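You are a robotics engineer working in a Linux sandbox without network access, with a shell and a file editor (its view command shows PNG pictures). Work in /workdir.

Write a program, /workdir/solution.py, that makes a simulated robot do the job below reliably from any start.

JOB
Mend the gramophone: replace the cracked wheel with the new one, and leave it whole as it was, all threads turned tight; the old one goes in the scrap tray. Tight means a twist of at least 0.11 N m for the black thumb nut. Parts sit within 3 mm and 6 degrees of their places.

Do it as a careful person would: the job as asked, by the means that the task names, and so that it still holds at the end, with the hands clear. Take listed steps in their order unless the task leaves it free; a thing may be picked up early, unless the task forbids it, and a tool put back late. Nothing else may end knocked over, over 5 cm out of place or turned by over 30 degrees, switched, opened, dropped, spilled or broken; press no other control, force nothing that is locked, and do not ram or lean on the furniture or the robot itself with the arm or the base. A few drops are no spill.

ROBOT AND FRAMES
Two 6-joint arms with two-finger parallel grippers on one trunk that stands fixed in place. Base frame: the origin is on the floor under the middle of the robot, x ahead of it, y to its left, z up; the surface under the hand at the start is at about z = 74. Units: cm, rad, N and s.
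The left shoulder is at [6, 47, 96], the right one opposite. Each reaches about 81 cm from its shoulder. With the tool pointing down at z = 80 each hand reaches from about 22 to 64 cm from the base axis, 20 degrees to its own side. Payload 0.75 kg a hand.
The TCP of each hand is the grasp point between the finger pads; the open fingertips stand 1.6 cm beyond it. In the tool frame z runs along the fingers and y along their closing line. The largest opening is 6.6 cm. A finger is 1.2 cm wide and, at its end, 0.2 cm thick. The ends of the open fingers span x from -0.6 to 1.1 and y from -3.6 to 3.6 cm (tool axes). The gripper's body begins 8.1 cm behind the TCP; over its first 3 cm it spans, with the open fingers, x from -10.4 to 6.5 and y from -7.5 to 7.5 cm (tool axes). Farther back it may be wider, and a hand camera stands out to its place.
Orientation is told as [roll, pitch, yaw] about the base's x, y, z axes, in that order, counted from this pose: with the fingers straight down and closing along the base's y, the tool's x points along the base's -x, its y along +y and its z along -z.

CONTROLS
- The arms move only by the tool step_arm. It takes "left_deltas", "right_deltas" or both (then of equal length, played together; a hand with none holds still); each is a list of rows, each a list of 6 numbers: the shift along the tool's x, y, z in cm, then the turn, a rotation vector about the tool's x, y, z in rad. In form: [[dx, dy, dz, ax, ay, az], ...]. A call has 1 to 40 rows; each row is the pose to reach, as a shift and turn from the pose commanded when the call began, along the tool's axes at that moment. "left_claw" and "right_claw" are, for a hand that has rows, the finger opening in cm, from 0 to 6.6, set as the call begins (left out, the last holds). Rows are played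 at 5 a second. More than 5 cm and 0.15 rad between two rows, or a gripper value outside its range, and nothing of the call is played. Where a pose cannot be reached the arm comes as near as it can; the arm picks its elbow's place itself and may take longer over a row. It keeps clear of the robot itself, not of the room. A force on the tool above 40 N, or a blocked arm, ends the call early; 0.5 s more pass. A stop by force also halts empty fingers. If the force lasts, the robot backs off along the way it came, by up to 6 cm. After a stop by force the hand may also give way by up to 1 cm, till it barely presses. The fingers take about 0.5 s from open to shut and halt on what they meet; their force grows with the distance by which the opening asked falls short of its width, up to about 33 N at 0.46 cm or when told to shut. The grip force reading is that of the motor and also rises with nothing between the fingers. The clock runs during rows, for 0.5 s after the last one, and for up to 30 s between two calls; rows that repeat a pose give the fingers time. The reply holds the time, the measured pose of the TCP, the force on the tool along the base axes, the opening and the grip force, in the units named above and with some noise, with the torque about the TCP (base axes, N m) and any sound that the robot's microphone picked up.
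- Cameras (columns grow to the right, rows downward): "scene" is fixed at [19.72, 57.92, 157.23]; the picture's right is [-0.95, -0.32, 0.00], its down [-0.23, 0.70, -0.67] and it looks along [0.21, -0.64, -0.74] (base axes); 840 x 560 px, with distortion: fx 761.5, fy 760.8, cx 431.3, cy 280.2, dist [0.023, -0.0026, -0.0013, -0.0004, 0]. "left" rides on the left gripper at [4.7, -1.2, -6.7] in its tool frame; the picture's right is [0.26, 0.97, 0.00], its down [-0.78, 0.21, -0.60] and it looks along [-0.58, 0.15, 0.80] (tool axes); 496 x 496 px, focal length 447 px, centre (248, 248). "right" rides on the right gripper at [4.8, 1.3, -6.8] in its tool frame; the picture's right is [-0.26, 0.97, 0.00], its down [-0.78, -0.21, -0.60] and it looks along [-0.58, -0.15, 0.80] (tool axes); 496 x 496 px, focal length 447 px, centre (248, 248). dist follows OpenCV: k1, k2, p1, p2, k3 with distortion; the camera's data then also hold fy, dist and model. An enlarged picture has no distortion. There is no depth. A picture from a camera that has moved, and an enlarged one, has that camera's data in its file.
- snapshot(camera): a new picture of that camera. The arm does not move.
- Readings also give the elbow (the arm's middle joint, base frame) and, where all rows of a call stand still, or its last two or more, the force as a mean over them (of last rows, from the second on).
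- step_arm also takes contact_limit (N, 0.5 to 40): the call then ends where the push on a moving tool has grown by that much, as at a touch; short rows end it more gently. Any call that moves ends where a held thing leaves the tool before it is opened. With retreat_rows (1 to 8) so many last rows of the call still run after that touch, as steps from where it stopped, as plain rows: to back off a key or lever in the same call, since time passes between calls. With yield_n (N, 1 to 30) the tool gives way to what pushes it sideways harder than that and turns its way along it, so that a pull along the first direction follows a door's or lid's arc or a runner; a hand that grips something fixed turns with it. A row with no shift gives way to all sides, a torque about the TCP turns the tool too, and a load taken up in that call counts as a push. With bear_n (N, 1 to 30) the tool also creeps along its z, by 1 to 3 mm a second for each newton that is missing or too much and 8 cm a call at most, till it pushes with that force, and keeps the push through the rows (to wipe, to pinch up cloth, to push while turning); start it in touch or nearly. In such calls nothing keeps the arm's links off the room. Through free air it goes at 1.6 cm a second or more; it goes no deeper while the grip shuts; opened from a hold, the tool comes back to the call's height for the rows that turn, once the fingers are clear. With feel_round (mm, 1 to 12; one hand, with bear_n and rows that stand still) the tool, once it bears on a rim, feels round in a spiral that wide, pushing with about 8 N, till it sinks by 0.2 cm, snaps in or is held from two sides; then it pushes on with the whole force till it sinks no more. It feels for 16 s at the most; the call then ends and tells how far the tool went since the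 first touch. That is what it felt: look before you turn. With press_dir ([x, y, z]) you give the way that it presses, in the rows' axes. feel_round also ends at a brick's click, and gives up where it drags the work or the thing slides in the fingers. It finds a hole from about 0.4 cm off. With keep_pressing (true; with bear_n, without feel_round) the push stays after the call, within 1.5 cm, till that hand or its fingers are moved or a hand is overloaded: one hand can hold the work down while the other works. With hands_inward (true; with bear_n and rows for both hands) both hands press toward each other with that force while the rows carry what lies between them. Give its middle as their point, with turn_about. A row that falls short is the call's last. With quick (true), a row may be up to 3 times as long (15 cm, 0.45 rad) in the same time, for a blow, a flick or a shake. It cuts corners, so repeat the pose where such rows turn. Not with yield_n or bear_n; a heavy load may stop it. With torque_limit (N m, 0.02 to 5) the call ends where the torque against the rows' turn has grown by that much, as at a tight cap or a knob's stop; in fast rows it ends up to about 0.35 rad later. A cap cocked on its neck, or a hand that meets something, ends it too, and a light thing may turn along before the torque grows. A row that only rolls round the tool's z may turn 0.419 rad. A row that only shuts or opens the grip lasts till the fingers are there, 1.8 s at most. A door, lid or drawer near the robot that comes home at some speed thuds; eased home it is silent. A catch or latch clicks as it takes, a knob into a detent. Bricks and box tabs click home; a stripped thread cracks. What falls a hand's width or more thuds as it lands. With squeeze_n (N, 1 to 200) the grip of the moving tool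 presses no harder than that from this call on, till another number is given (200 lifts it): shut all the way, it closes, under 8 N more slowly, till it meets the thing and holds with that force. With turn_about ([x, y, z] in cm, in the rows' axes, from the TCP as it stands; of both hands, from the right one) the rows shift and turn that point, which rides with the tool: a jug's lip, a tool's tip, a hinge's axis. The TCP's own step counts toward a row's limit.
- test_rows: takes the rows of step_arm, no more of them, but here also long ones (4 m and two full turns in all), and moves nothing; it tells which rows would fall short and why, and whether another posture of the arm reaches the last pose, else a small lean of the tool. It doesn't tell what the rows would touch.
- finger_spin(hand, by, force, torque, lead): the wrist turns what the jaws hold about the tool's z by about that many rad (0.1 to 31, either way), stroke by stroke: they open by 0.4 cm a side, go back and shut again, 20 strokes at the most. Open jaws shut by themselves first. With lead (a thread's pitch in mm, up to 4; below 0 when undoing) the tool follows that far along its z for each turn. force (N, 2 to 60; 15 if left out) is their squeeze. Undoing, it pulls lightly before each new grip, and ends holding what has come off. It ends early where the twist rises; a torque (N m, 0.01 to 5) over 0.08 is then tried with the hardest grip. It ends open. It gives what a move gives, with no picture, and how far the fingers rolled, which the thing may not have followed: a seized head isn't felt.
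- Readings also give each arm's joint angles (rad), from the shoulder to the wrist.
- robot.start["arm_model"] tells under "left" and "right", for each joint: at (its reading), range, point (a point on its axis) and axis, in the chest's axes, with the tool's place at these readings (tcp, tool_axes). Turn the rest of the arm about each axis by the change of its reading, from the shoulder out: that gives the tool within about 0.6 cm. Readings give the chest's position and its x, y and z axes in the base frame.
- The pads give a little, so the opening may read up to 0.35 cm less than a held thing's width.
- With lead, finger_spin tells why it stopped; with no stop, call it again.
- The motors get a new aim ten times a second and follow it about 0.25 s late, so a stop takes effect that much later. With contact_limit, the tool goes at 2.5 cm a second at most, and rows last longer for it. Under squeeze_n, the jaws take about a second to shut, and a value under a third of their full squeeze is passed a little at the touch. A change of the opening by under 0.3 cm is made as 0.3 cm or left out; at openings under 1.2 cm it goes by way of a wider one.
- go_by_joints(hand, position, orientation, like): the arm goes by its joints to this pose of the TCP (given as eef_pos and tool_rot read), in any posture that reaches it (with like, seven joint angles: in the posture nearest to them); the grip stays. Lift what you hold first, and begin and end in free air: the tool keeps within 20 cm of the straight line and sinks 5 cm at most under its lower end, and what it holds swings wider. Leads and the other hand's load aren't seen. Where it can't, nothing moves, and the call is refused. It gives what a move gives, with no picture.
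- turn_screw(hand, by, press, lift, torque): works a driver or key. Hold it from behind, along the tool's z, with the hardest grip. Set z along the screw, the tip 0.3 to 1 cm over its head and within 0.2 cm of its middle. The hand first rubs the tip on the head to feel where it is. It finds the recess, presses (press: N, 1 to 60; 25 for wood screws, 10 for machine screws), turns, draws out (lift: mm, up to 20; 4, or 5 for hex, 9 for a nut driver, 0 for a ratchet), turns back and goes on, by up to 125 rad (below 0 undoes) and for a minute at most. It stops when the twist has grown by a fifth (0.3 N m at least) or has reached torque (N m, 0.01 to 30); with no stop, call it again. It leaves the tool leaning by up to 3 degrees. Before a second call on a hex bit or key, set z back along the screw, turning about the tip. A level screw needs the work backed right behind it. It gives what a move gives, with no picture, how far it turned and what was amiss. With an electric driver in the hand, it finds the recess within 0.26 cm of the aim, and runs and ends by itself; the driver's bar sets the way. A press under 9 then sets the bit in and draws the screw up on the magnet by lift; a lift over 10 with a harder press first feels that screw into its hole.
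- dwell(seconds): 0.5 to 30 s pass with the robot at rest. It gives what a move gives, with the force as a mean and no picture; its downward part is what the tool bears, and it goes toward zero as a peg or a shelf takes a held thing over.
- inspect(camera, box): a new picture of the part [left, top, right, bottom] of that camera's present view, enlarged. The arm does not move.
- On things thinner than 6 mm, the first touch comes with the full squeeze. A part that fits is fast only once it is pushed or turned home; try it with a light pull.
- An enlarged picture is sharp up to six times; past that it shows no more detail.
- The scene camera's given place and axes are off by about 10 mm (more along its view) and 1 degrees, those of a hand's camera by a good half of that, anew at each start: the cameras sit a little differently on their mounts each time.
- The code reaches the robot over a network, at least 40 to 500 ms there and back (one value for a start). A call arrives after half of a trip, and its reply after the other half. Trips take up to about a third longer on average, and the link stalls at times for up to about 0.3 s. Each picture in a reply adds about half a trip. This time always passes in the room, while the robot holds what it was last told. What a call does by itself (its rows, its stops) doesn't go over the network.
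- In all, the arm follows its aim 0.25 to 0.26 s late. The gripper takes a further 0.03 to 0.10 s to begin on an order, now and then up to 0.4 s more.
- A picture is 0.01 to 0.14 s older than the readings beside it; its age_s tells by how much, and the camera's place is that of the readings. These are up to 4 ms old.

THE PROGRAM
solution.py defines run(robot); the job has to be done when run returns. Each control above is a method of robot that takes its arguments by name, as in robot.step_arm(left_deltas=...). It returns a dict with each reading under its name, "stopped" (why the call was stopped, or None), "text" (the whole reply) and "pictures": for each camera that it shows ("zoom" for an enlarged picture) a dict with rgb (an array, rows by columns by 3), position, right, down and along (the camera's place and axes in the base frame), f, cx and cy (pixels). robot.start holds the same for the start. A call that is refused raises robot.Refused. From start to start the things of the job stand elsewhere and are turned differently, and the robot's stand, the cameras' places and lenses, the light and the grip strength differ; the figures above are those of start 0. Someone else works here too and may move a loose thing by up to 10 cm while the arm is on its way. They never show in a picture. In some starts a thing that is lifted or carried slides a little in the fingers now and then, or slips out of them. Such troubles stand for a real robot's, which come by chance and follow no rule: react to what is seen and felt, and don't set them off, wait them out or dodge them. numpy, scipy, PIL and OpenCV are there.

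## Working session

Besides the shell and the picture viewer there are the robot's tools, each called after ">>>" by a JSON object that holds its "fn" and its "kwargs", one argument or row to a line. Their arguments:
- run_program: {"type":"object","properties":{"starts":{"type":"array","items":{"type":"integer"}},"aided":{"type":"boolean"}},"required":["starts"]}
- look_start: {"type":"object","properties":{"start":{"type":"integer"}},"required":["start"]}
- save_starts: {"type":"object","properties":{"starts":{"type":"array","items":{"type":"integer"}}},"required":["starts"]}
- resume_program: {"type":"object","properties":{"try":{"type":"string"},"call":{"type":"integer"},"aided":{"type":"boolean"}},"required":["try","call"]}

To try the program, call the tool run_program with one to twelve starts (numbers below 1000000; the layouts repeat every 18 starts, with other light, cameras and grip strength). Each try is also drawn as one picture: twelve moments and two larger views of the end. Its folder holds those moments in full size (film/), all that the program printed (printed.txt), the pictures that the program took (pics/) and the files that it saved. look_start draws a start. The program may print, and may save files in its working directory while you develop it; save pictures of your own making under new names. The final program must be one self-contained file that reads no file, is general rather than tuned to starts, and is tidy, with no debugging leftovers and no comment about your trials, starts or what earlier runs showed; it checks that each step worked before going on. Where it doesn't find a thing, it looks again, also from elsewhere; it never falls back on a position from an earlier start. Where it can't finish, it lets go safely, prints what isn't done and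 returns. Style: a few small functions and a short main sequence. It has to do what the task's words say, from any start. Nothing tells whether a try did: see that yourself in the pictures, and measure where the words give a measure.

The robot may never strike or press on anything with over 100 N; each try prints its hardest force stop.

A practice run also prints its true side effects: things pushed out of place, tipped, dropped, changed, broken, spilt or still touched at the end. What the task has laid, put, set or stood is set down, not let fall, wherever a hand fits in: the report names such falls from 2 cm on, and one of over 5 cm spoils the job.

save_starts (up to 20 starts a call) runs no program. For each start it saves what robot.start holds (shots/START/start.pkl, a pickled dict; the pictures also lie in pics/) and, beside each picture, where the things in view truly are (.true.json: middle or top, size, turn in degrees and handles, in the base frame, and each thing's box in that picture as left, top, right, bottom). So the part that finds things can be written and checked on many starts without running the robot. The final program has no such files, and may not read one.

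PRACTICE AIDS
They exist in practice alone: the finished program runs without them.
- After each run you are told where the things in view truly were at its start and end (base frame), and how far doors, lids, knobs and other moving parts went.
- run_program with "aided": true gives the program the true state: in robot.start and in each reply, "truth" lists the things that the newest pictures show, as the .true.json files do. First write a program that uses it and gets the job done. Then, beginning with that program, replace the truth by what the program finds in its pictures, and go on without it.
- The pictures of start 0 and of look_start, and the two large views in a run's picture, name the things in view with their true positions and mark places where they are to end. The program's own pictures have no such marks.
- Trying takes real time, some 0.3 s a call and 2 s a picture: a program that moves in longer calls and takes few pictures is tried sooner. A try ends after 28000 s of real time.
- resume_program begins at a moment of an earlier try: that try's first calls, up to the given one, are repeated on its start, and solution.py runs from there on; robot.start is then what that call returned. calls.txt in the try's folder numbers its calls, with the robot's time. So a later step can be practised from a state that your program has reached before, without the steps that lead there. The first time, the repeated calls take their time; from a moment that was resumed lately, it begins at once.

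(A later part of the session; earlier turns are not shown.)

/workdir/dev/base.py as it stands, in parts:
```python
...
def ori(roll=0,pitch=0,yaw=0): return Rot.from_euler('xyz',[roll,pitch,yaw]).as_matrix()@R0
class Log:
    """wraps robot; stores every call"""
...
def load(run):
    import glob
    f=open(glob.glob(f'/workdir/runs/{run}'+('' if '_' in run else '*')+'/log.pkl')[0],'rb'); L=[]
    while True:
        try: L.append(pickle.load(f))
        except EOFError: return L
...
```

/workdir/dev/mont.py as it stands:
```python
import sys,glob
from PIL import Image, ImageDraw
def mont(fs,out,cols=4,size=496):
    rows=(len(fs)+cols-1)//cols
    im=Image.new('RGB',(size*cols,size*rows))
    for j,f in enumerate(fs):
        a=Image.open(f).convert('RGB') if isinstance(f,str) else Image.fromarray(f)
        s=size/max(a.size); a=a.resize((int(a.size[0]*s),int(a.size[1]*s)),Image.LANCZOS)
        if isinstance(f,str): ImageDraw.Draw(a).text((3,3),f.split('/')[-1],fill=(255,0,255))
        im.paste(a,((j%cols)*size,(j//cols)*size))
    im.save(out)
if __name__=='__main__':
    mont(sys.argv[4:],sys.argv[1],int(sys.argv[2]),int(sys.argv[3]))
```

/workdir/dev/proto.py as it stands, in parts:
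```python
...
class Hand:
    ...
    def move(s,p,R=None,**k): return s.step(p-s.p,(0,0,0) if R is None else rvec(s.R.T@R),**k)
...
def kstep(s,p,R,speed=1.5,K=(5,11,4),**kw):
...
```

>>> {"fn": "resume_program", "kwargs": {
  "try": "022_start12",
  "call": 95,
  "aided": true
}}

```text
start 12: the program ran to its end; ended at 238 s after 36 calls; force stops 0; side effects: gram nut is still touched; picture: runs/023_start12/film.png
truly, at the start (base frame, cm): new wheel middle [34.2, -11.2, 75.2], turned -18.0 degrees; gramophone platter middle [43.5, 10.5, 82.6], turned -90.0 degrees; brass spacer middle [43.5, 10.5, 85.2], turned -90.0 degrees; black thumb nut middle [43.5, 10.5, 86.7], turned -90.0 degrees; scrap tray inside top [48.4, -18.4, 74.4], turned -100.0 degrees; spares board middle [33.5, -17.0, 74.4], turned -89.0 degrees; red portable gramophone middle [43.5, 8.0, 80.4], turned -90.0 degrees; scrap tray middle [48.4, -18.4, 75.5], turned -100.0 degrees
truly, at the end (base frame, cm): new wheel middle [34.2, -11.2, 75.2], turned -18.0 degrees; gramophone platter middle [43.4, 10.6, 82.6], turned -90.0 degrees; brass spacer middle [43.4, 10.6, 85.2], turned -90.0 degrees; black thumb nut middle [43.4, 10.6, 86.7], turned 74.0 degrees; scrap tray inside top [48.4, -18.4, 74.4], turned -100.0 degrees; red portable gramophone middle [43.4, 8.1, 80.4], turned -90.0 degrees; gramophone leaflet middle [69.7, 14.5, 87.3], turned -100.0 degrees; scrap tray middle [48.4, -18.4, 75.5], turned -100.0 degrees; spares board middle [33.5, -17.0, 74.4], turned -89.0 degrees
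0.058, 0.014, -0.099] [-5.8, 3.2, -0.1] [-0.16, -0.04, 0.53] 2.6 33.0 []
   T black thumb nut [43.4, 10.6, 86.7] [2.8, 2.8, 1.6] 68.0 0 [85.9, 87.5]
   R 222.4 None [43.28, 10.49, 87.7] [-0.058, 0.014, -0.129] [-3.8, 1.1, -0.2] [-0.05, -0.02, 0.58] 2.63 32.6 []
   T black thumb nut [43.4, 10.6, 86.7] [2.8, 2.8, 1.6] 68.0 0 [85.9, 87.5]
   R 223.9 None [43.06, 11.08, 87.64] [-0.047, -0.014, -1.136] [-9.7, 9.3, 1.6] [0.0, -0.11, 0.44] 2.52 32.7 []
   T black thumb nut [43.4, 10.6, 86.7] [2.8, 2.8, 1.6] 68.0 0 [85.9, 87.5]
   T red portable gramophone [43.4, 8.1, 80.4] [27.0, 22.0, 12.8] -90.0 0 [74.0, 86.8]
   R 227.0 None [43.27, 10.52, 87.75] [-0.039, -0.038, -1.15] [-2.8, 1.1, 0.6] [0.02, -0.1, -0.02] 2.63 32.8 []
   T black thumb nut [43.4, 10.6, 86.7] [2.8, 2.8, 1.6] 68.0 0 [85.9, 87.5]
   R 228.2 None [43.27, 10.52, 87.75] [-0.038, -0.037, -1.136] [-3.4, 2.4, 0.0] [0.05, -0.02, -0.25] 2.63 33.3 []
   T black thumb nut [43.4, 10.6, 86.7] [2.8, 2.8, 1.6] 68.0 0 [85.9, 87.5]
   R 229.4 None [43.27, 10.52, 87.75] [-0.038, -0.037, -1.126] [-3.7, 2.6, 0.2] [-0.05, -0.09, -0.24] 2.63 33.2 []
   T black thumb nut [43.4, 10.6, 86.7] [2.8, 2.8, 1.6] 69.0 0 [85.9, 87.5]
   R 230.5 None [43.27, 10.52, 87.75] [-0.04, -0.037, -1.11] [-1.7, 0.9, 1.1] [0.01, -0.08, -0.26] 2.63 32.9 []
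   T black thumb nut [43.4, 10.6, 86.7] [2.8, 2.8, 1.6] 69.0 0 [85.9, 87.5]
   R 231.7 None [43.27, 10.52, 87.75] [-0.04, -0.037, -1.096] [-1.5, 0.8, 0.9] [0.03, 0.0, -0.25] 2.63 32.9 []
   T black thumb nut [43.4, 10.6, 86.7] [2.8, 2.8, 1.6] 70.0 0 [85.9, 87.5]
   R 232.9 None [43.27, 10.51, 87.75] [-0.04, -0.035, -1.077] [-1.5, 1.5, 0.0] [0.0, -0.08, -0.22] 2.63 33.6 []
   T black thumb nut [43.4, 10.6, 86.7] [2.8, 2.8, 1.6] 71.0 0 [85.9, 87.5]
   R 234.0 None [43.27, 10.52, 87.75] [-0.04, -0.035, -1.063] [-2.9, 1.1, 1.7] [-0.05, 0.12, -0.21] 2.63 32.8 []
   T black thumb nut [43.4, 10.6, 86.7] [2.8, 2.8, 1.6] 71.0 0 [85.9, 87.5]
   R 235.2 None [43.28, 10.51, 87.76] [-0.042, -0.035, -1.049] [1.2, -1.0, -0.5] [0.08, 0.0, -0.26] 2.63 33.2 []
   T black thumb nut [43.4, 10.6, 86.7] [2.8, 2.8, 1.6] 72.0 0 [85.9, 87.5]
   R 236.4 None [43.27, 10.51, 87.75] [-0.04, -0.033, -1.035] [1.8, -0.8, 0.0] [0.05, -0.03, -0.3] 2.63 32.9 []
   T black thumb nut [43.4, 10.6, 86.7] [2.8, 2.8, 1.6] 73.0 0 [85.9, 87.5]
   R 237.5 None [43.27, 10.51, 87.75] [-0.04, -0.031, -1.018] [-2.7, 1.3, 0.9] [0.01, -0.12, -0.24] 2.63 33.3 []
   T black thumb nut [43.4, 10.6, 86.7] [2.8, 2.8, 1.6] 74.0 0 [85.9, 87.5]
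```

```bash
cd /workdir && cut -c1-330 runs/023_start12/printed.txt
```

```text
   R 196.2 None [43.19, 10.43, 86.9] [0.03, -0.045, -2.777] [-0.3, -1.3, 0.1] [-0.04, 0.07, 0.26] 2.49 33.5 []
   T gramophone platter [43.4, 10.6, 82.6] [16.9, 16.9, 4.0] -90.0 0 [80.6, 84.6]
   T black thumb nut [43.4, 10.6, 86.7] [2.8, 2.8, 1.6] 71.0 0 [85.9, 87.5]
   T red portable gramophone [43.4, 8.1, 80.4] [27.0, 22.0, 12.8] -90.0 0 [74.0, 86.7]
8 settle [43.4 10.6 87.7] [-0.06  0.06 -0.01] [ 0.014 -0.043] [1.4, -1.7, -1.1] 3.98 4
   R 207.2 None [43.31, 10.51, 87.71] [-0.056, 0.018, 0.058] [-5.1, 2.8, 0.2] [-0.14, -0.11, 0.08] 2.63 33.0 []
   T black thumb nut [43.4, 10.6, 86.7] [2.8, 2.8, 1.6] 71.0 0 [85.9, 87.5]
   R 208.4 None [43.31, 10.49, 87.71] [-0.056, 0.018, 0.054] [0.9, -2.5, 0.3] [0.13, 0.12, 0.15] 2.63 32.5 []
   T black thumb nut [43.4, 10.6, 86.7] [2.8, 2.8, 1.6] 71.0 0 [85.9, 87.5]
   R 209.5 None [43.31, 10.49, 87.71] [-0.056, 0.017, 0.045] [-0.4, -1.3, -0.1] [0.13, 0.02, 0.23] 2.63 33.2 []
   T black thumb nut [43.4, 10.6, 86.7] [2.8, 2.8, 1.6] 71.0 0 [85.9, 87.5]
   R 210.7 None [43.31, 10.49, 87.71] [-0.056, 0.017, 0.037] [0.8, -1.7, -0.7] [0.01, -0.08, 0.24] 2.6 32.8 []
   T black thumb nut [43.4, 10.6, 86.7] [2.8, 2.8, 1.6] 71.0 0 [85.9, 87.5]
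   R 211.9 None [43.31, 10.49, 87.71] [-0.056, 0.016, 0.028] [0.7, -1.5, 0.9] [-0.02, -0.01, 0.24] 2.6 33.3 []
   T black thumb nut [43.4, 10.6, 86.7] [2.8, 2.8, 1.6] 70.0 0 [85.9, 87.5]
   R 213.0 None [43.31, 10.49, 87.71] [-0.057, 0.016, 0.012] [-1.3, -0.5, -0.6] [0.0, -0.04, 0.22] 2.6 33.3 []
   T black thumb nut [43.4, 10.6, 86.7] [2.8, 2.8, 1.6] 69.0 0 [85.9, 87.5]
   R 214.2 None [43.31, 10.5, 87.7] [-0.058, 0.016, 0.003] [-2.9, 3.1, -1.0] [-0.11, -0.1, 0.28] 2.6 32.6 []
   T black thumb nut [43.4, 10.6, 86.7] [2.8, 2.8, 1.6] 69.0 0 [85.9, 87.5]
   R 215.4 None [43.31, 10.5, 87.7] [-0.058, 0.014, -0.005] [-3.0, 2.7, -1.6] [-0.09, -0.1, 0.25] 2.6 33.4 []
   T black thumb nut [43.4, 10.6, 86.7] [2.8, 2.8, 1.6] 69.0 0 [85.9, 87.5]
   R 216.5 None [43.31, 10.49, 87.7] [-0.057, 0.014, -0.016] [0.4, -1.7, -0.4] [0.04, -0.01, 0.24] 2.6 33.1 []
   T black thumb nut [43.4, 10.6, 86.7] [2.8, 2.8, 1.6] 68.0 0 [85.9, 87.5]
   R 217.7 None [43.31, 10.49, 87.7] [-0.057, 0.014, -0.025] [0.2, -0.7, 0.0] [0.0, -0.02, 0.28] 2.6 32.8 []
   T black thumb nut [43.4, 10.6, 86.7] [2.8, 2.8, 1.6] 68.0 0 [85.9, 87.5]
   R 218.9 None [43.31, 10.49, 87.7] [-0.059, 0.012, -0.049] [-0.1, -0.6, -0.2] [0.09, 0.03, 0.36] 2.6 33.2 []
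   T black thumb nut [43.4, 10.6, 86.7] [2.8, 2.8, 1.6] 68.0 0 [85.9, 87.5]
   R 220.0 None [43.32, 10.49, 87.71] [-0.061, 0.012, -0.079] [-0.5, 0.0, 0.1] [0.08, 0.04, 0.5] 2.6 33.8 []
   T black thumb nut [43.4, 10.6, 86.7] [2.8, 2.8, 1.6] 68.0 0 [85.9, 87.5]
   R 221.2 None [43.3, 10.49, 87.7] [-0.058, 0.014, -0.099] [-5.8, 3.2, -0.1] [-0.16, -0.04, 0.53] 2.6 33.0 []
   T black thumb nut [43.4, 10.6, 86.7] [2.8, 2.8, 1.6] 68.0 0 [85.9, 87.5]
   R 222.4 None [43.28, 10.49, 87.7] [-0.058, 0.014, -0.129] [-3.8, 1.1, -0.2] [-0.05, -0.02, 0.58] 2.63 32.6 []
   T black thumb nut [43.4, 10.6, 86.7] [2.8, 2.8, 1.6] 68.0 0 [85.9, 87.5]
   R 223.9 None [43.06, 11.08, 87.64] [-0.047, -0.014, -1.136] [-9.7, 9.3, 1.6] [0.0, -0.11, 0.44] 2.52 32.7 []
   T black thumb nut [43.4, 10.6, 86.7] [2.8, 2.8, 1.6] 68.0 0 [85.9, 87.5]
   T red portable gramophone [43.4, 8.1, 80.4] [27.0, 22.0, 12.8] -90.0 0 [74.0, 86.8]
   R 227.0 None [43.27, 10.52, 87.75] [-0.039, -0.038, -1.15] [-2.8, 1.1, 0.6] [0.02, -0.1, -0.02] 2.63 32.8 []
   T black thumb nut [43.4, 10.6, 86.7] [2.8, 2.8, 1.6] 68.0 0 [85.9, 87.5]
   R 228.2 None [43.27, 10.52, 87.75] [-0.038, -0.037, -1.136] [-3.4, 2.4, 0.0] [0.05, -0.02, -0.25] 2.63 33.3 []
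   T black thumb nut [43.4, 10.6, 86.7] [2.8, 2.8, 1.6] 68.0 0 [85.9, 87.5]
   R 229.4 None [43.27, 10.52, 87.75] [-0.038, -0.037, -1.126] [-3.7, 2.6, 0.2] [-0.05, -0.09, -0.24] 2.63 33.2 []
   T black thumb nut [43.4, 10.6, 86.7] [2.8, 2.8, 1.6] 69.0 0 [85.9, 87.5]
   R 230.5 None [43.27, 10.52, 87.75] [-0.04, -0.037, -1.11] [-1.7, 0.9, 1.1] [0.01, -0.08, -0.26] 2.63 32.9 []
   T black thumb nut [43.4, 10.6, 86.7] [2.8, 2.8, 1.6] 69.0 0 [85.9, 87.5]
   R 231.7 None [43.27, 10.52, 87.75] [-0.04, -0.037, -1.096] [-1.5, 0.8, 0.9] [0.03, 0.0, -0.25] 2.63 32.9 []
   T black thumb nut [43.4, 10.6, 86.7] [2.8, 2.8, 1.6] 70.0 0 [85.9, 87.5]
   R 232.9 None [43.27, 10.51, 87.75] [-0.04, -0.035, -1.077] [-1.5, 1.5, 0.0] [0.0, -0.08, -0.22] 2.63 33.6 []
   T black thumb nut [43.4, 10.6, 86.7] [2.8, 2.8, 1.6] 71.0 0 [85.9, 87.5]
   R 234.0 None [43.27, 10.52, 87.75] [-0.04, -0.035, -1.063] [-2.9, 1.1, 1.7] [-0.05, 0.12, -0.21] 2.63 32.8 []
   T black thumb nut [43.4, 10.6, 86.7] [2.8, 2.8, 1.6] 71.0 0 [85.9, 87.5]
   R 235.2 None [43.28, 10.51, 87.76] [-0.042, -0.035, -1.049] [1.2, -1.0, -0.5] [0.08, 0.0, -0.26] 2.63 33.2 []
   T black thumb nut [43.4, 10.6, 86.7] [2.8, 2.8, 1.6] 72.0 0 [85.9, 87.5]
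   R 236.4 None [43.27, 10.51, 87.75] [-0.04, -0.033, -1.035] [1.8, -0.8, 0.0] [0.05, -0.03, -0.3] 2.63 32.9 []
   T black thumb nut [43.4, 10.6, 86.7] [2.8, 2.8, 1.6] 73.0 0 [85.9, 87.5]
   R 237.5 None [43.27, 10.51, 87.75] [-0.04, -0.031, -1.018] [-2.7, 1.3, 0.9] [0.01, -0.12, -0.24] 2.63 33.3 []
   T black thumb nut [43.4, 10.6, 86.7] [2.8, 2.8, 1.6] 74.0 0 [85.9, 87.5]
```

```bash
cd /workdir && python3 - <<'E'
import sys,json,glob; sys.path.insert(0,'/workdir/dev')
from base import *
A={}
for i in range(18):
    if i==3: continue
    T={}
    for f in glob.glob(f'shots/{i}/pics/*.true.json'):
        for t in json.load(open(f))['things']: T[t['name']]=t
    S=np.array(T['gramophone platter']['centre']); S[2]=0
    for n,t in T.items():
        if 'centre' in t: A.setdefault(n,[]).append((i,*(np.array(t['centre'])-S).round(1).tolist()))
for n,v in A.items():
    if not any(k in n for k in('nut','spacer','platter','portable')): print(n,v)
E
cat > solution.py <<'E'
import sys; sys.path.insert(0,'/workdir/dev')
from proto import *
def run(robot):
    rb=Log(robot); L=Hand(rb,'left'); R=Hand(rb,'right')
    def look(H,p,yaw,claw=6.6):
        H.move(np.array(p,float),ori(0,0,yaw),claw=claw); kstep(H,np.array(p,float),ori(0,0,yaw)); return rb.snapshot(camera=H.side)
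    look(R,[28,-20,105],0)
    t=look(L,[28,14,108],0)['truth']
    S=np.array([x for x in t if 'platter' in x['name']][0]['centre']); S[2]=0; print(S)
    look(L,S+[-13,0,102],0); look(L,S+[-9,8,100],-.8); look(L,S+[0,13,100],-1.55)
    for y in (-3,-1.5,0,1.5): 
        if y==-3: L.move(S+[0,0,94],ori(0,0,-1.5))
        look(L,S+[0,0,92],y)
    look(L,S+[-6,12,98],0); look(L,S+[-17,24,104],0)
    for w in (6.6,5,3.5,2): look(L,S+[-12,22,88],0,w)
    look(R,S+[-14,-21,100],.9); look(R,S+[-20,-14,100],.5); look(R,S+[-16,-30,102],0)
    for y in (-1.5,0,1.5,3): look(R,S+[-14,-22,97],y)
    look(R,S+[-14,-32,92],1)
    for w in (6.6,5,3.5,2): look(R,S+[-12,-40,90],0,w)
E
```

```text
new wheel [(0, -11.6, -21.8, 75.2), (1, -9.7, -26.3, 75.4), (2, -4.5, -28.5, 75.3), (4, -13.4, -24.6, 75.4), (5, -10.8, -31.5, 75.2), (6, -6.7, -23.7, 75.4), (7, -10.1, -29.9, 75.4), (8, -5.7, -32.7, 75.4), (9, -12.3, -32.9, 75.4), (10, -8.8, -33.5, 75.4), (11, -6.1, -30.6, 75.4), (12, -9.3, -21.7, 75.2), (13, -10.2, -28.8, 75.4), (14, -13.3, -28.5, 75.4), (15, -13.0, -25.2, 75.4), (16, -8.7, -21.7, 75.2), (17, -13.1, -32.5, 75.4)]
spares board [(0, -9.6, -28.2, 74.4), (1, -12.7, -30.3, 74.4), (2, -8.9, -26.4, 74.4), (4, -9.0, -27.5, 74.4), (5, -9.2, -25.3, 74.4), (6, -9.4, -27.6, 74.4), (7, -9.4, -25.6, 74.4), (8, -8.6, -28.0, 74.4), (9, -8.6, -32.8, 74.4), (10, -9.0, -28.9, 74.4), (11, -10.8, -28.2, 74.4), (12, -10.0, -27.5, 74.4), (13, -6.3, -30.8, 74.4), (14, -9.3, -25.8, 74.4), (15, -10.9, -26.2, 74.4), (16, -10.7, -27.1, 74.4), (17, -12.4, -27.6, 74.4)]
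scrap tray [(0, 6.6, -26.9, 75.5), (1, 6.5, -26.2, 75.5), (2, 6.2, -30.5, 75.5), (4, 4.1, -32.7, 75.5), (5, 3.5, -29.1, 75.5), (6, 4.9, -30.3, 75.5), (7, 4.5, -28.9, 75.5), (8, 7.5, -30.9, 75.5), (9, 5.7, -27.3, 75.5), (10, 4.9, -32.2, 75.5), (11, 6.1, -31.9, 75.5), (12, 4.9, -28.9, 75.5), (13, 7.2, -25.3, 75.5), (14, 5.1, -24.7, 75.5), (15, 7.1, -29.5, 75.5), (16, 5.4, -26.3, 75.5), (17, 6.5, -33.4, 75.5)]
gramophone leaflet [(6, 30.0, 2.9, 87.3), (11, 27.0, -12.8, 87.3), (13, 27.6, 3.0, 87.3)]
light tent light switch [(8, -4.1, -64.5, 84.3), (11, -4.1, -64.5, 84.3)]
small yellow t-shirt [(9, 7.5, 43.7, 77.0), (10, 7.5, 43.7, 77.0)]
```

>>> {"fn": "run_program", "kwargs": {
  "starts": [0,2,5,7,9,13,16,17],
  "aided": true
}}

```text
start 0: the program ran to its end; ended at 89 s after 82 calls; force stops 0; side effects: none; picture: runs/024_start0/film.png
truly, at the start (base frame, cm): new wheel middle [31.9, -6.3, 75.2], turned -52.0 degrees; gramophone platter middle [43.5, 15.5, 82.6], turned -90.0 degrees; brass spacer middle [43.5, 15.5, 85.2], turned -90.0 degrees; black thumb nut middle [43.5, 15.5, 86.7], turned -90.0 degrees; scrap tray inside top [50.1, -11.4, 74.4], turned -95.0 degrees; red portable gramophone middle [43.5, 13.0, 80.4], turned -90.0 degrees; spares board middle [33.9, -12.7, 74.4], turned -105.0 degrees; scrap tray middle [50.1, -11.4, 75.5], turned -95.0 degrees
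truly, at the end (base frame, cm): new wheel middle [31.9, -6.3, 75.2], turned -52.0 degrees; gramophone platter middle [43.5, 15.5, 82.6], turned -90.0 degrees; brass spacer middle [43.5, 15.5, 85.2], turned -90.0 degrees; black thumb nut middle [43.5, 15.5, 86.7], turned -90.0 degrees; scrap tray inside top [50.1, -11.4, 74.4], turned -95.0 degrees; spares board middle [33.9, -12.7, 74.4], turned -105.0 degrees; scrap tray middle [50.1, -11.4, 75.5], turned -95.0 degrees; red portable gramophone middle [43.5, 13.0, 80.4], turned -90.0 degrees; small yellow t-shirt middle [51.0, 59.2, 77.0], its own corners (two of the hem, then the upper outer ends) [[45.6, 57.6, 74.1], [46.8, 63.8, 74.1], [49.2, 68.8, 74.1], [55.5, 57.4, 74.1]], the middle of its top edge [49.8, 64.3, 77.3], 21% lying open; props drawer middle [41.6, -61.0, 67.2], slid to 0.0 (shut 0.0, open 32.8)
truly, parts that move: props drawer slides from 0 (shut) to 328 (open) mm: 0 at the start, 0 to 0 on the way, 0 at the end
[43.5 15.5  0. ]

start 2: the program ran to its end; ended at 112 s after 82 calls; force stops 0; side effects: none; picture: runs/024_start2/film.png
truly, at the start (base frame, cm): new wheel middle [44.0, -13.0, 75.3], turned -162.0 degrees; gramophone platter middle [48.5, 15.5, 82.6], turned -90.0 degrees; brass spacer middle [48.5, 15.5, 85.2], turned -90.0 degrees; black thumb nut middle [48.5, 15.5, 86.7], turned -90.0 degrees; scrap tray inside top [54.7, -15.0, 74.4], turned -89.0 degrees; spares board middle [39.6, -10.9, 74.4], turned -105.0 degrees; red portable gramophone middle [48.5, 13.0, 80.4], turned -90.0 degrees; scrap tray middle [54.7, -15.0, 75.5], turned -89.0 degrees
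truly, at the end (base frame, cm): new wheel middle [44.0, -13.0, 75.3], turned -162.0 degrees; gramophone platter middle [48.5, 15.5, 82.6], turned -90.0 degrees; black thumb nut middle [48.5, 15.5, 86.7], turned -90.0 degrees; scrap tray inside top [54.7, -15.0, 74.4], turned -89.0 degrees; spares board middle [39.6, -10.9, 74.4], turned -105.0 degrees; scrap tray middle [54.7, -15.0, 75.5], turned -89.0 degrees; red portable gramophone middle [48.5, 13.0, 80.4], turned -90.0 degrees; small yellow t-shirt middle [56.0, 59.2, 77.0], its own corners (two of the hem, then the upper outer ends) [[50.6, 57.6, 74.1], [51.8, 63.8, 74.1], [54.2, 68.8, 74.1], [60.5, 57.4, 74.1]], the middle of its top edge [54.8, 64.3, 77.3], 21% lying open; props drawer middle [46.6, -61.0, 67.2], slid to 0.0 (shut 0.0, open 32.8); gramophone leaflet middle [76.1, 15.2, 87.3], turned -100.0 degrees
truly, parts that move: props drawer slides from 0 (shut) to 328 (open) mm: 0 at the start, 0 to 0 on the way, 0 at the end
[48.5 15.5  0. ]

start 5: the program ran to its end; ended at 106 s after 82 calls; force stops 0; side effects: none; picture: runs/024_start5/film.png
truly, at the start (base frame, cm): new wheel middle [32.7, -21.0, 75.2], turned 50.0 degrees; gramophone platter middle [43.5, 10.5, 82.6], turned -90.0 degrees; brass spacer middle [43.5, 10.5, 85.2], turned -90.0 degrees; black thumb nut middle [43.5, 10.5, 86.7], turned -90.0 degrees; scrap tray inside top [47.0, -18.6, 74.4], turned -84.0 degrees; spares board middle [34.3, -14.8, 74.4], turned -84.0 degrees; red portable gramophone middle [43.5, 8.0, 80.4], turned -90.0 degrees; scrap tray middle [47.0, -18.6, 75.5], turned -84.0 degrees
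truly, at the end (base frame, cm): new wheel middle [32.7, -21.0, 75.2], turned 50.0 degrees; gramophone platter middle [43.5, 10.5, 82.6], turned -90.0 degrees; brass spacer middle [43.5, 10.5, 85.2], turned -90.0 degrees; black thumb nut middle [43.5, 10.5, 86.7], turned -90.0 degrees; scrap tray inside top [47.0, -18.6, 74.4], turned -84.0 degrees; spares board middle [34.3, -14.8, 74.4], turned -84.0 degrees; scrap tray middle [47.0, -18.6, 75.5], turned -84.0 degrees; red portable gramophone middle [43.5, 8.0, 80.4], turned -90.0 degrees; small yellow t-shirt middle [51.0, 54.2, 77.0], its own corners (two of the hem, then the upper outer ends) [[45.6, 52.6, 74.1], [46.8, 58.8, 74.1], [49.2, 63.8, 74.1], [55.5, 52.4, 74.1]], the middle of its top edge [49.8, 59.3, 77.3], 21% lying open; gramophone leaflet middle [70.4, 15.9, 87.3], turned -88.0 degrees; props drawer middle [41.6, -66.0, 67.2], slid to 0.0 (shut 0.0, open 32.8)
truly, parts that move: props drawer slides from 0 (shut) to 328 (open) mm: 0 at the start, 0 to 0 on the way, 0 at the end
[43.5 10.5  0. ]

start 7: the program ran to its end; ended at 92 s after 82 calls; force stops 0; side effects: none; picture: runs/024_start7/film.png
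truly, at the start (base frame, cm): new wheel middle [43.4, -14.4, 75.4], turned -108.0 degrees; gramophone platter middle [53.5, 15.5, 82.6], turned -90.0 degrees; brass spacer middle [53.5, 15.5, 85.2], turned -90.0 degrees; black thumb nut middle [53.5, 15.5, 86.7], turned -90.0 degrees; scrap tray inside top [58.0, -13.4, 74.4], turned -88.0 degrees; spares board middle [44.1, -10.1, 74.4], turned -73.0 degrees; red portable gramophone middle [53.5, 13.0, 80.4], turned -90.0 degrees; scrap tray middle [58.0, -13.4, 75.5], turned -88.0 degrees
truly, at the end (base frame, cm): new wheel middle [43.4, -14.4, 75.4], turned -108.0 degrees; gramophone platter middle [53.5, 15.5, 82.6], turned -90.0 degrees; brass spacer middle [53.5, 15.5, 85.2], turned -90.0 degrees; spares board middle [44.1, -10.1, 74.4], turned -73.0 degrees; scrap tray middle [58.0, -13.4, 75.5], turned -88.0 degrees; red portable gramophone middle [53.5, 13.0, 80.4], turned -90.0 degrees; small yellow t-shirt middle [61.0, 59.2, 77.0], its own corners (two of the hem, then the upper outer ends) [[55.6, 57.5, 74.1], [56.9, 63.8, 74.1], [59.2, 68.7, 74.1], [65.5, 57.4, 74.1]], the middle of its top edge [59.8, 64.3, 77.3], 21% lying open; gramophone leaflet middle [79.2, 18.6, 87.3], turned -98.0 degrees
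truly, parts that move: light tent light switch turns from -10 (shut) to 10 (open) degrees: -10 at the start, -10 to -10 on the way, -10 at the end; props drawer slides from 0 (shut) to 328 (open) mm: 0 at the start, 0 to 0 on the way, 0 at the end
[53.5 15.5  0. ]

start 9: the program ran to its end; ended at 91 s after 82 calls; force stops 0; side effects: none; picture: runs/024_start9/film.png
truly, at the start (base frame, cm): new wheel middle [31.2, -22.4, 75.4], turned 111.0 degrees; gramophone platter middle [43.5, 10.5, 82.6], turned -90.0 degrees; brass spacer middle [43.5, 10.5, 85.2], turned -90.0 degrees; black thumb nut middle [43.5, 10.5, 86.7], turned -90.0 degrees; scrap tray inside top [49.2, -16.8, 74.4], turned -100.0 degrees; spares board middle [34.9, -22.3, 74.4], turned -79.0 degrees; scrap tray middle [49.2, -16.8, 75.5], turned -100.0 degrees; red portable gramophone middle [43.5, 8.0, 80.4], turned -90.0 degrees; small yellow t-shirt middle [51.0, 54.2, 77.0], its own corners (two of the hem, then the upper outer ends) [[45.6, 52.6, 74.1], [46.9, 58.8, 74.1], [49.2, 63.7, 74.1], [55.5, 52.4, 74.1]], the middle of its top edge [49.8, 59.3, 77.3], 21% lying open
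truly, at the end (base frame, cm): new wheel middle [31.2, -22.4, 75.4], turned 111.0 degrees; gramophone platter middle [43.5, 10.5, 82.6], turned -90.0 degrees; black thumb nut middle [43.5, 10.5, 86.7], turned -90.0 degrees; scrap tray inside top [49.2, -16.8, 74.4], turned -100.0 degrees; spares board middle [34.9, -22.3, 74.4], turned -79.0 degrees; scrap tray middle [49.2, -16.8, 75.5], turned -100.0 degrees; red portable gramophone middle [43.5, 8.0, 80.4], turned -90.0 degrees; small yellow t-shirt middle [51.0, 54.2, 77.0], its own corners (two of the hem, then the upper outer ends) [[45.6, 52.6, 74.1], [46.9, 58.8, 74.1], [49.2, 63.7, 74.1], [55.5, 52.4, 74.1]], the middle of its top edge [49.8, 59.3, 77.3], 21% lying open; props drawer middle [41.6, -66.0, 67.2], slid to 0.0 (shut 0.0, open 32.8); gramophone leaflet middle [67.4, 6.1, 87.3], turned -89.0 degrees
truly, parts that move: props drawer slides from 0 (shut) to 328 (open) mm: 0 at the start, 0 to 0 on the way, 0 at the end
[43.5 10.5  0. ]

start 13: the program ran to its end; ended at 120 s after 82 calls; force stops 0; side effects: none; picture: runs/024_start13/film.png
truly, at the start (base frame, cm): new wheel middle [33.3, -8.3, 75.4], turned -21.0 degrees; gramophone platter middle [43.5, 20.5, 82.6], turned -90.0 degrees; brass spacer middle [43.5, 20.5, 85.2], turned -90.0 degrees; black thumb nut middle [43.5, 20.5, 86.7], turned -90.0 degrees; scrap tray inside top [50.7, -4.8, 74.4], turned -81.0 degrees; red portable gramophone middle [43.5, 18.0, 80.4], turned -90.0 degrees; spares board middle [37.2, -10.3, 74.4], turned -85.0 degrees; scrap tray middle [50.7, -4.8, 75.5], turned -81.0 degrees; gramophone leaflet middle [71.1, 23.5, 87.3], turned -88.0 degrees
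truly, at the end (base frame, cm): new wheel middle [33.3, -8.3, 75.4], turned -21.0 degrees; gramophone platter middle [43.5, 20.5, 82.6], turned -90.0 degrees; brass spacer middle [43.5, 20.5, 85.2], turned -90.0 degrees; black thumb nut middle [43.5, 20.5, 86.7], turned -90.0 degrees; spares board middle [37.2, -10.3, 74.4], turned -85.0 degrees; scrap tray middle [50.7, -4.8, 75.5], turned -81.0 degrees; red portable gramophone middle [43.5, 18.0, 80.4], turned -90.0 degrees; small yellow t-shirt middle [51.0, 64.2, 77.0], its own corners (two of the hem, then the upper outer ends) [[45.6, 62.6, 74.1], [46.9, 68.8, 74.1], [49.2, 73.7, 74.1], [55.5, 62.4, 74.1]], the middle of its top edge [49.9, 69.3, 77.3], 21% lying open; gramophone leaflet middle [71.1, 23.5, 87.3], turned -88.0 degrees; props drawer middle [41.6, -56.0, 67.2], slid to 0.0 (shut 0.0, open 32.8)
truly, parts that move: light tent light switch turns from -10 (shut) to 10 (open) degrees: -10 at the start, -10 to -10 on the way, -10 at the end; props drawer slides from 0 (shut) to 328 (open) mm: 0 at the start, 0 to 0 on the way, 0 at the end
[43.5 20.5  0. ]

start 16: the program ran to its end; ended at 107 s after 82 calls; force stops 0; side effects: none; picture: runs/024_start16/film.png
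truly, at the start (base frame, cm): new wheel middle [39.8, -11.2, 75.2], turned 129.0 degrees; gramophone platter middle [48.5, 10.5, 82.6], turned -90.0 degrees; brass spacer middle [48.5, 10.5, 85.2], turned -90.0 degrees; black thumb nut middle [48.5, 10.5, 86.7], turned -90.0 degrees; scrap tray inside top [53.9, -15.8, 74.4], turned -98.0 degrees; spares board middle [37.8, -16.6, 74.4], turned -97.0 degrees; red portable gramophone middle [48.5, 8.0, 80.4], turned -90.0 degrees; scrap tray middle [53.9, -15.8, 75.5], turned -98.0 degrees
truly, at the end (base frame, cm): gramophone platter middle [48.5, 10.5, 82.6], turned -90.0 degrees; brass spacer middle [48.5, 10.5, 85.2], turned -90.0 degrees; black thumb nut middle [48.5, 10.5, 86.7], turned -90.0 degrees; spares board middle [37.8, -16.6, 74.4], turned -97.0 degrees; scrap tray middle [53.9, -15.8, 75.5], turned -98.0 degrees; red portable gramophone middle [48.5, 8.0, 80.4], turned -90.0 degrees; small yellow t-shirt middle [56.0, 54.2, 77.0], its own corners (two of the hem, then the upper outer ends) [[50.6, 52.6, 74.1], [51.8, 58.8, 74.1], [54.2, 63.8, 74.1], [60.5, 52.4, 74.1]], the middle of its top edge [54.8, 59.3, 77.3], 21% lying open; props drawer middle [46.6, -66.0, 67.2], slid to 0.0 (shut 0.0, open 32.8)
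truly, parts that move: props drawer slides from 0 (shut) to 328 (open) mm: 0 at the start, 0 to 0 on the way, 0 at the end
[48.5 10.5  0. ]

start 17: the program ran to its end; ended at 88 s after 82 calls; force stops 0; side effects: none; picture: runs/024_start17/film.png
truly, at the start (base frame, cm): new wheel middle [35.4, -12.0, 75.4], turned 173.0 degrees; gramophone platter middle [48.5, 20.5, 82.6], turned -90.0 degrees; brass spacer middle [48.5, 20.5, 85.2], turned -90.0 degrees; black thumb nut middle [48.5, 20.5, 86.7], turned -90.0 degrees; scrap tray inside top [55.0, -12.9, 74.4], turned -121.0 degrees; red portable gramophone middle [48.5, 18.0, 80.4], turned -90.0 degrees; spares board middle [36.1, -7.1, 74.4], turned -82.0 degrees; scrap tray middle [55.0, -12.9, 75.5], turned -121.0 degrees
truly, at the end (base frame, cm): new wheel middle [35.4, -12.0, 75.4], turned 173.0 degrees; gramophone platter middle [48.5, 20.5, 82.6], turned -90.0 degrees; brass spacer middle [48.5, 20.5, 85.2], turned -90.0 degrees; black thumb nut middle [48.5, 20.5, 86.7], turned -90.0 degrees; scrap tray inside top [55.0, -12.9, 74.4], turned -121.0 degrees; spares board middle [36.1, -7.1, 74.4], turned -82.0 degrees; scrap tray middle [55.0, -12.9, 75.5], turned -121.0 degrees; red portable gramophone middle [48.5, 18.0, 80.4], turned -90.0 degrees; props drawer middle [46.6, -56.0, 67.2], slid to 0.0 (shut 0.0, open 32.8)
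truly, parts that move: props drawer slides from 0 (shut) to 328 (open) mm: 0 at the start, 0 to 0 on the way, 0 at the end
[48.5 20.5  0. ]
```

```bash
cd /workdir && python3 - <<'E'
import sys; sys.path.insert(0,'/workdir/dev')
from vis import *
from mont import mont
D={}
for s in (0,2,5,7,9,13,16,17):
    D[s]=[]
    for i,(n,k,r) in enumerate(load(f'024_start{s}')):
        if 'left_eef_pos' in r: last=r
        if n=='snapshot': D[s].append((k['camera'],{k:v for k,v in last.items() if k not in('pictures','truth')},r['pictures'][k['camera']],r['truth']))
pickle.dump(D,open('dev/D.pkl','wb'))
mont([D[s][j][2]['rgb'] for j in (0,1,9,10,15,16) for s in D],'pics/m.png',8,248)
print([(j,d[0]) for j,d in enumerate(D[0])], D[0][0][2].keys())
E
```

```text
[(0, 'right'), (1, 'left'), (2, 'left'), (3, 'left'), (4, 'left'), (5, 'left'), (6, 'left'), (7, 'left'), (8, 'left'), (9, 'left'), (10, 'left'), (11, 'left'), (12, 'left'), (13, 'left'), (14, 'left'), (15, 'right'), (16, 'right'), (17, 'right'), (18, 'right'), (19, 'right'), (20, 'right'), (21, 'right'), (22, 'right'), (23, 'right'), (24, 'right'), (25, 'right'), (26, 'right')] dict_keys(['position', 'right', 'down', 'along', 'f', 'cx', 'cy', 'age_s', 'rgb'])
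```

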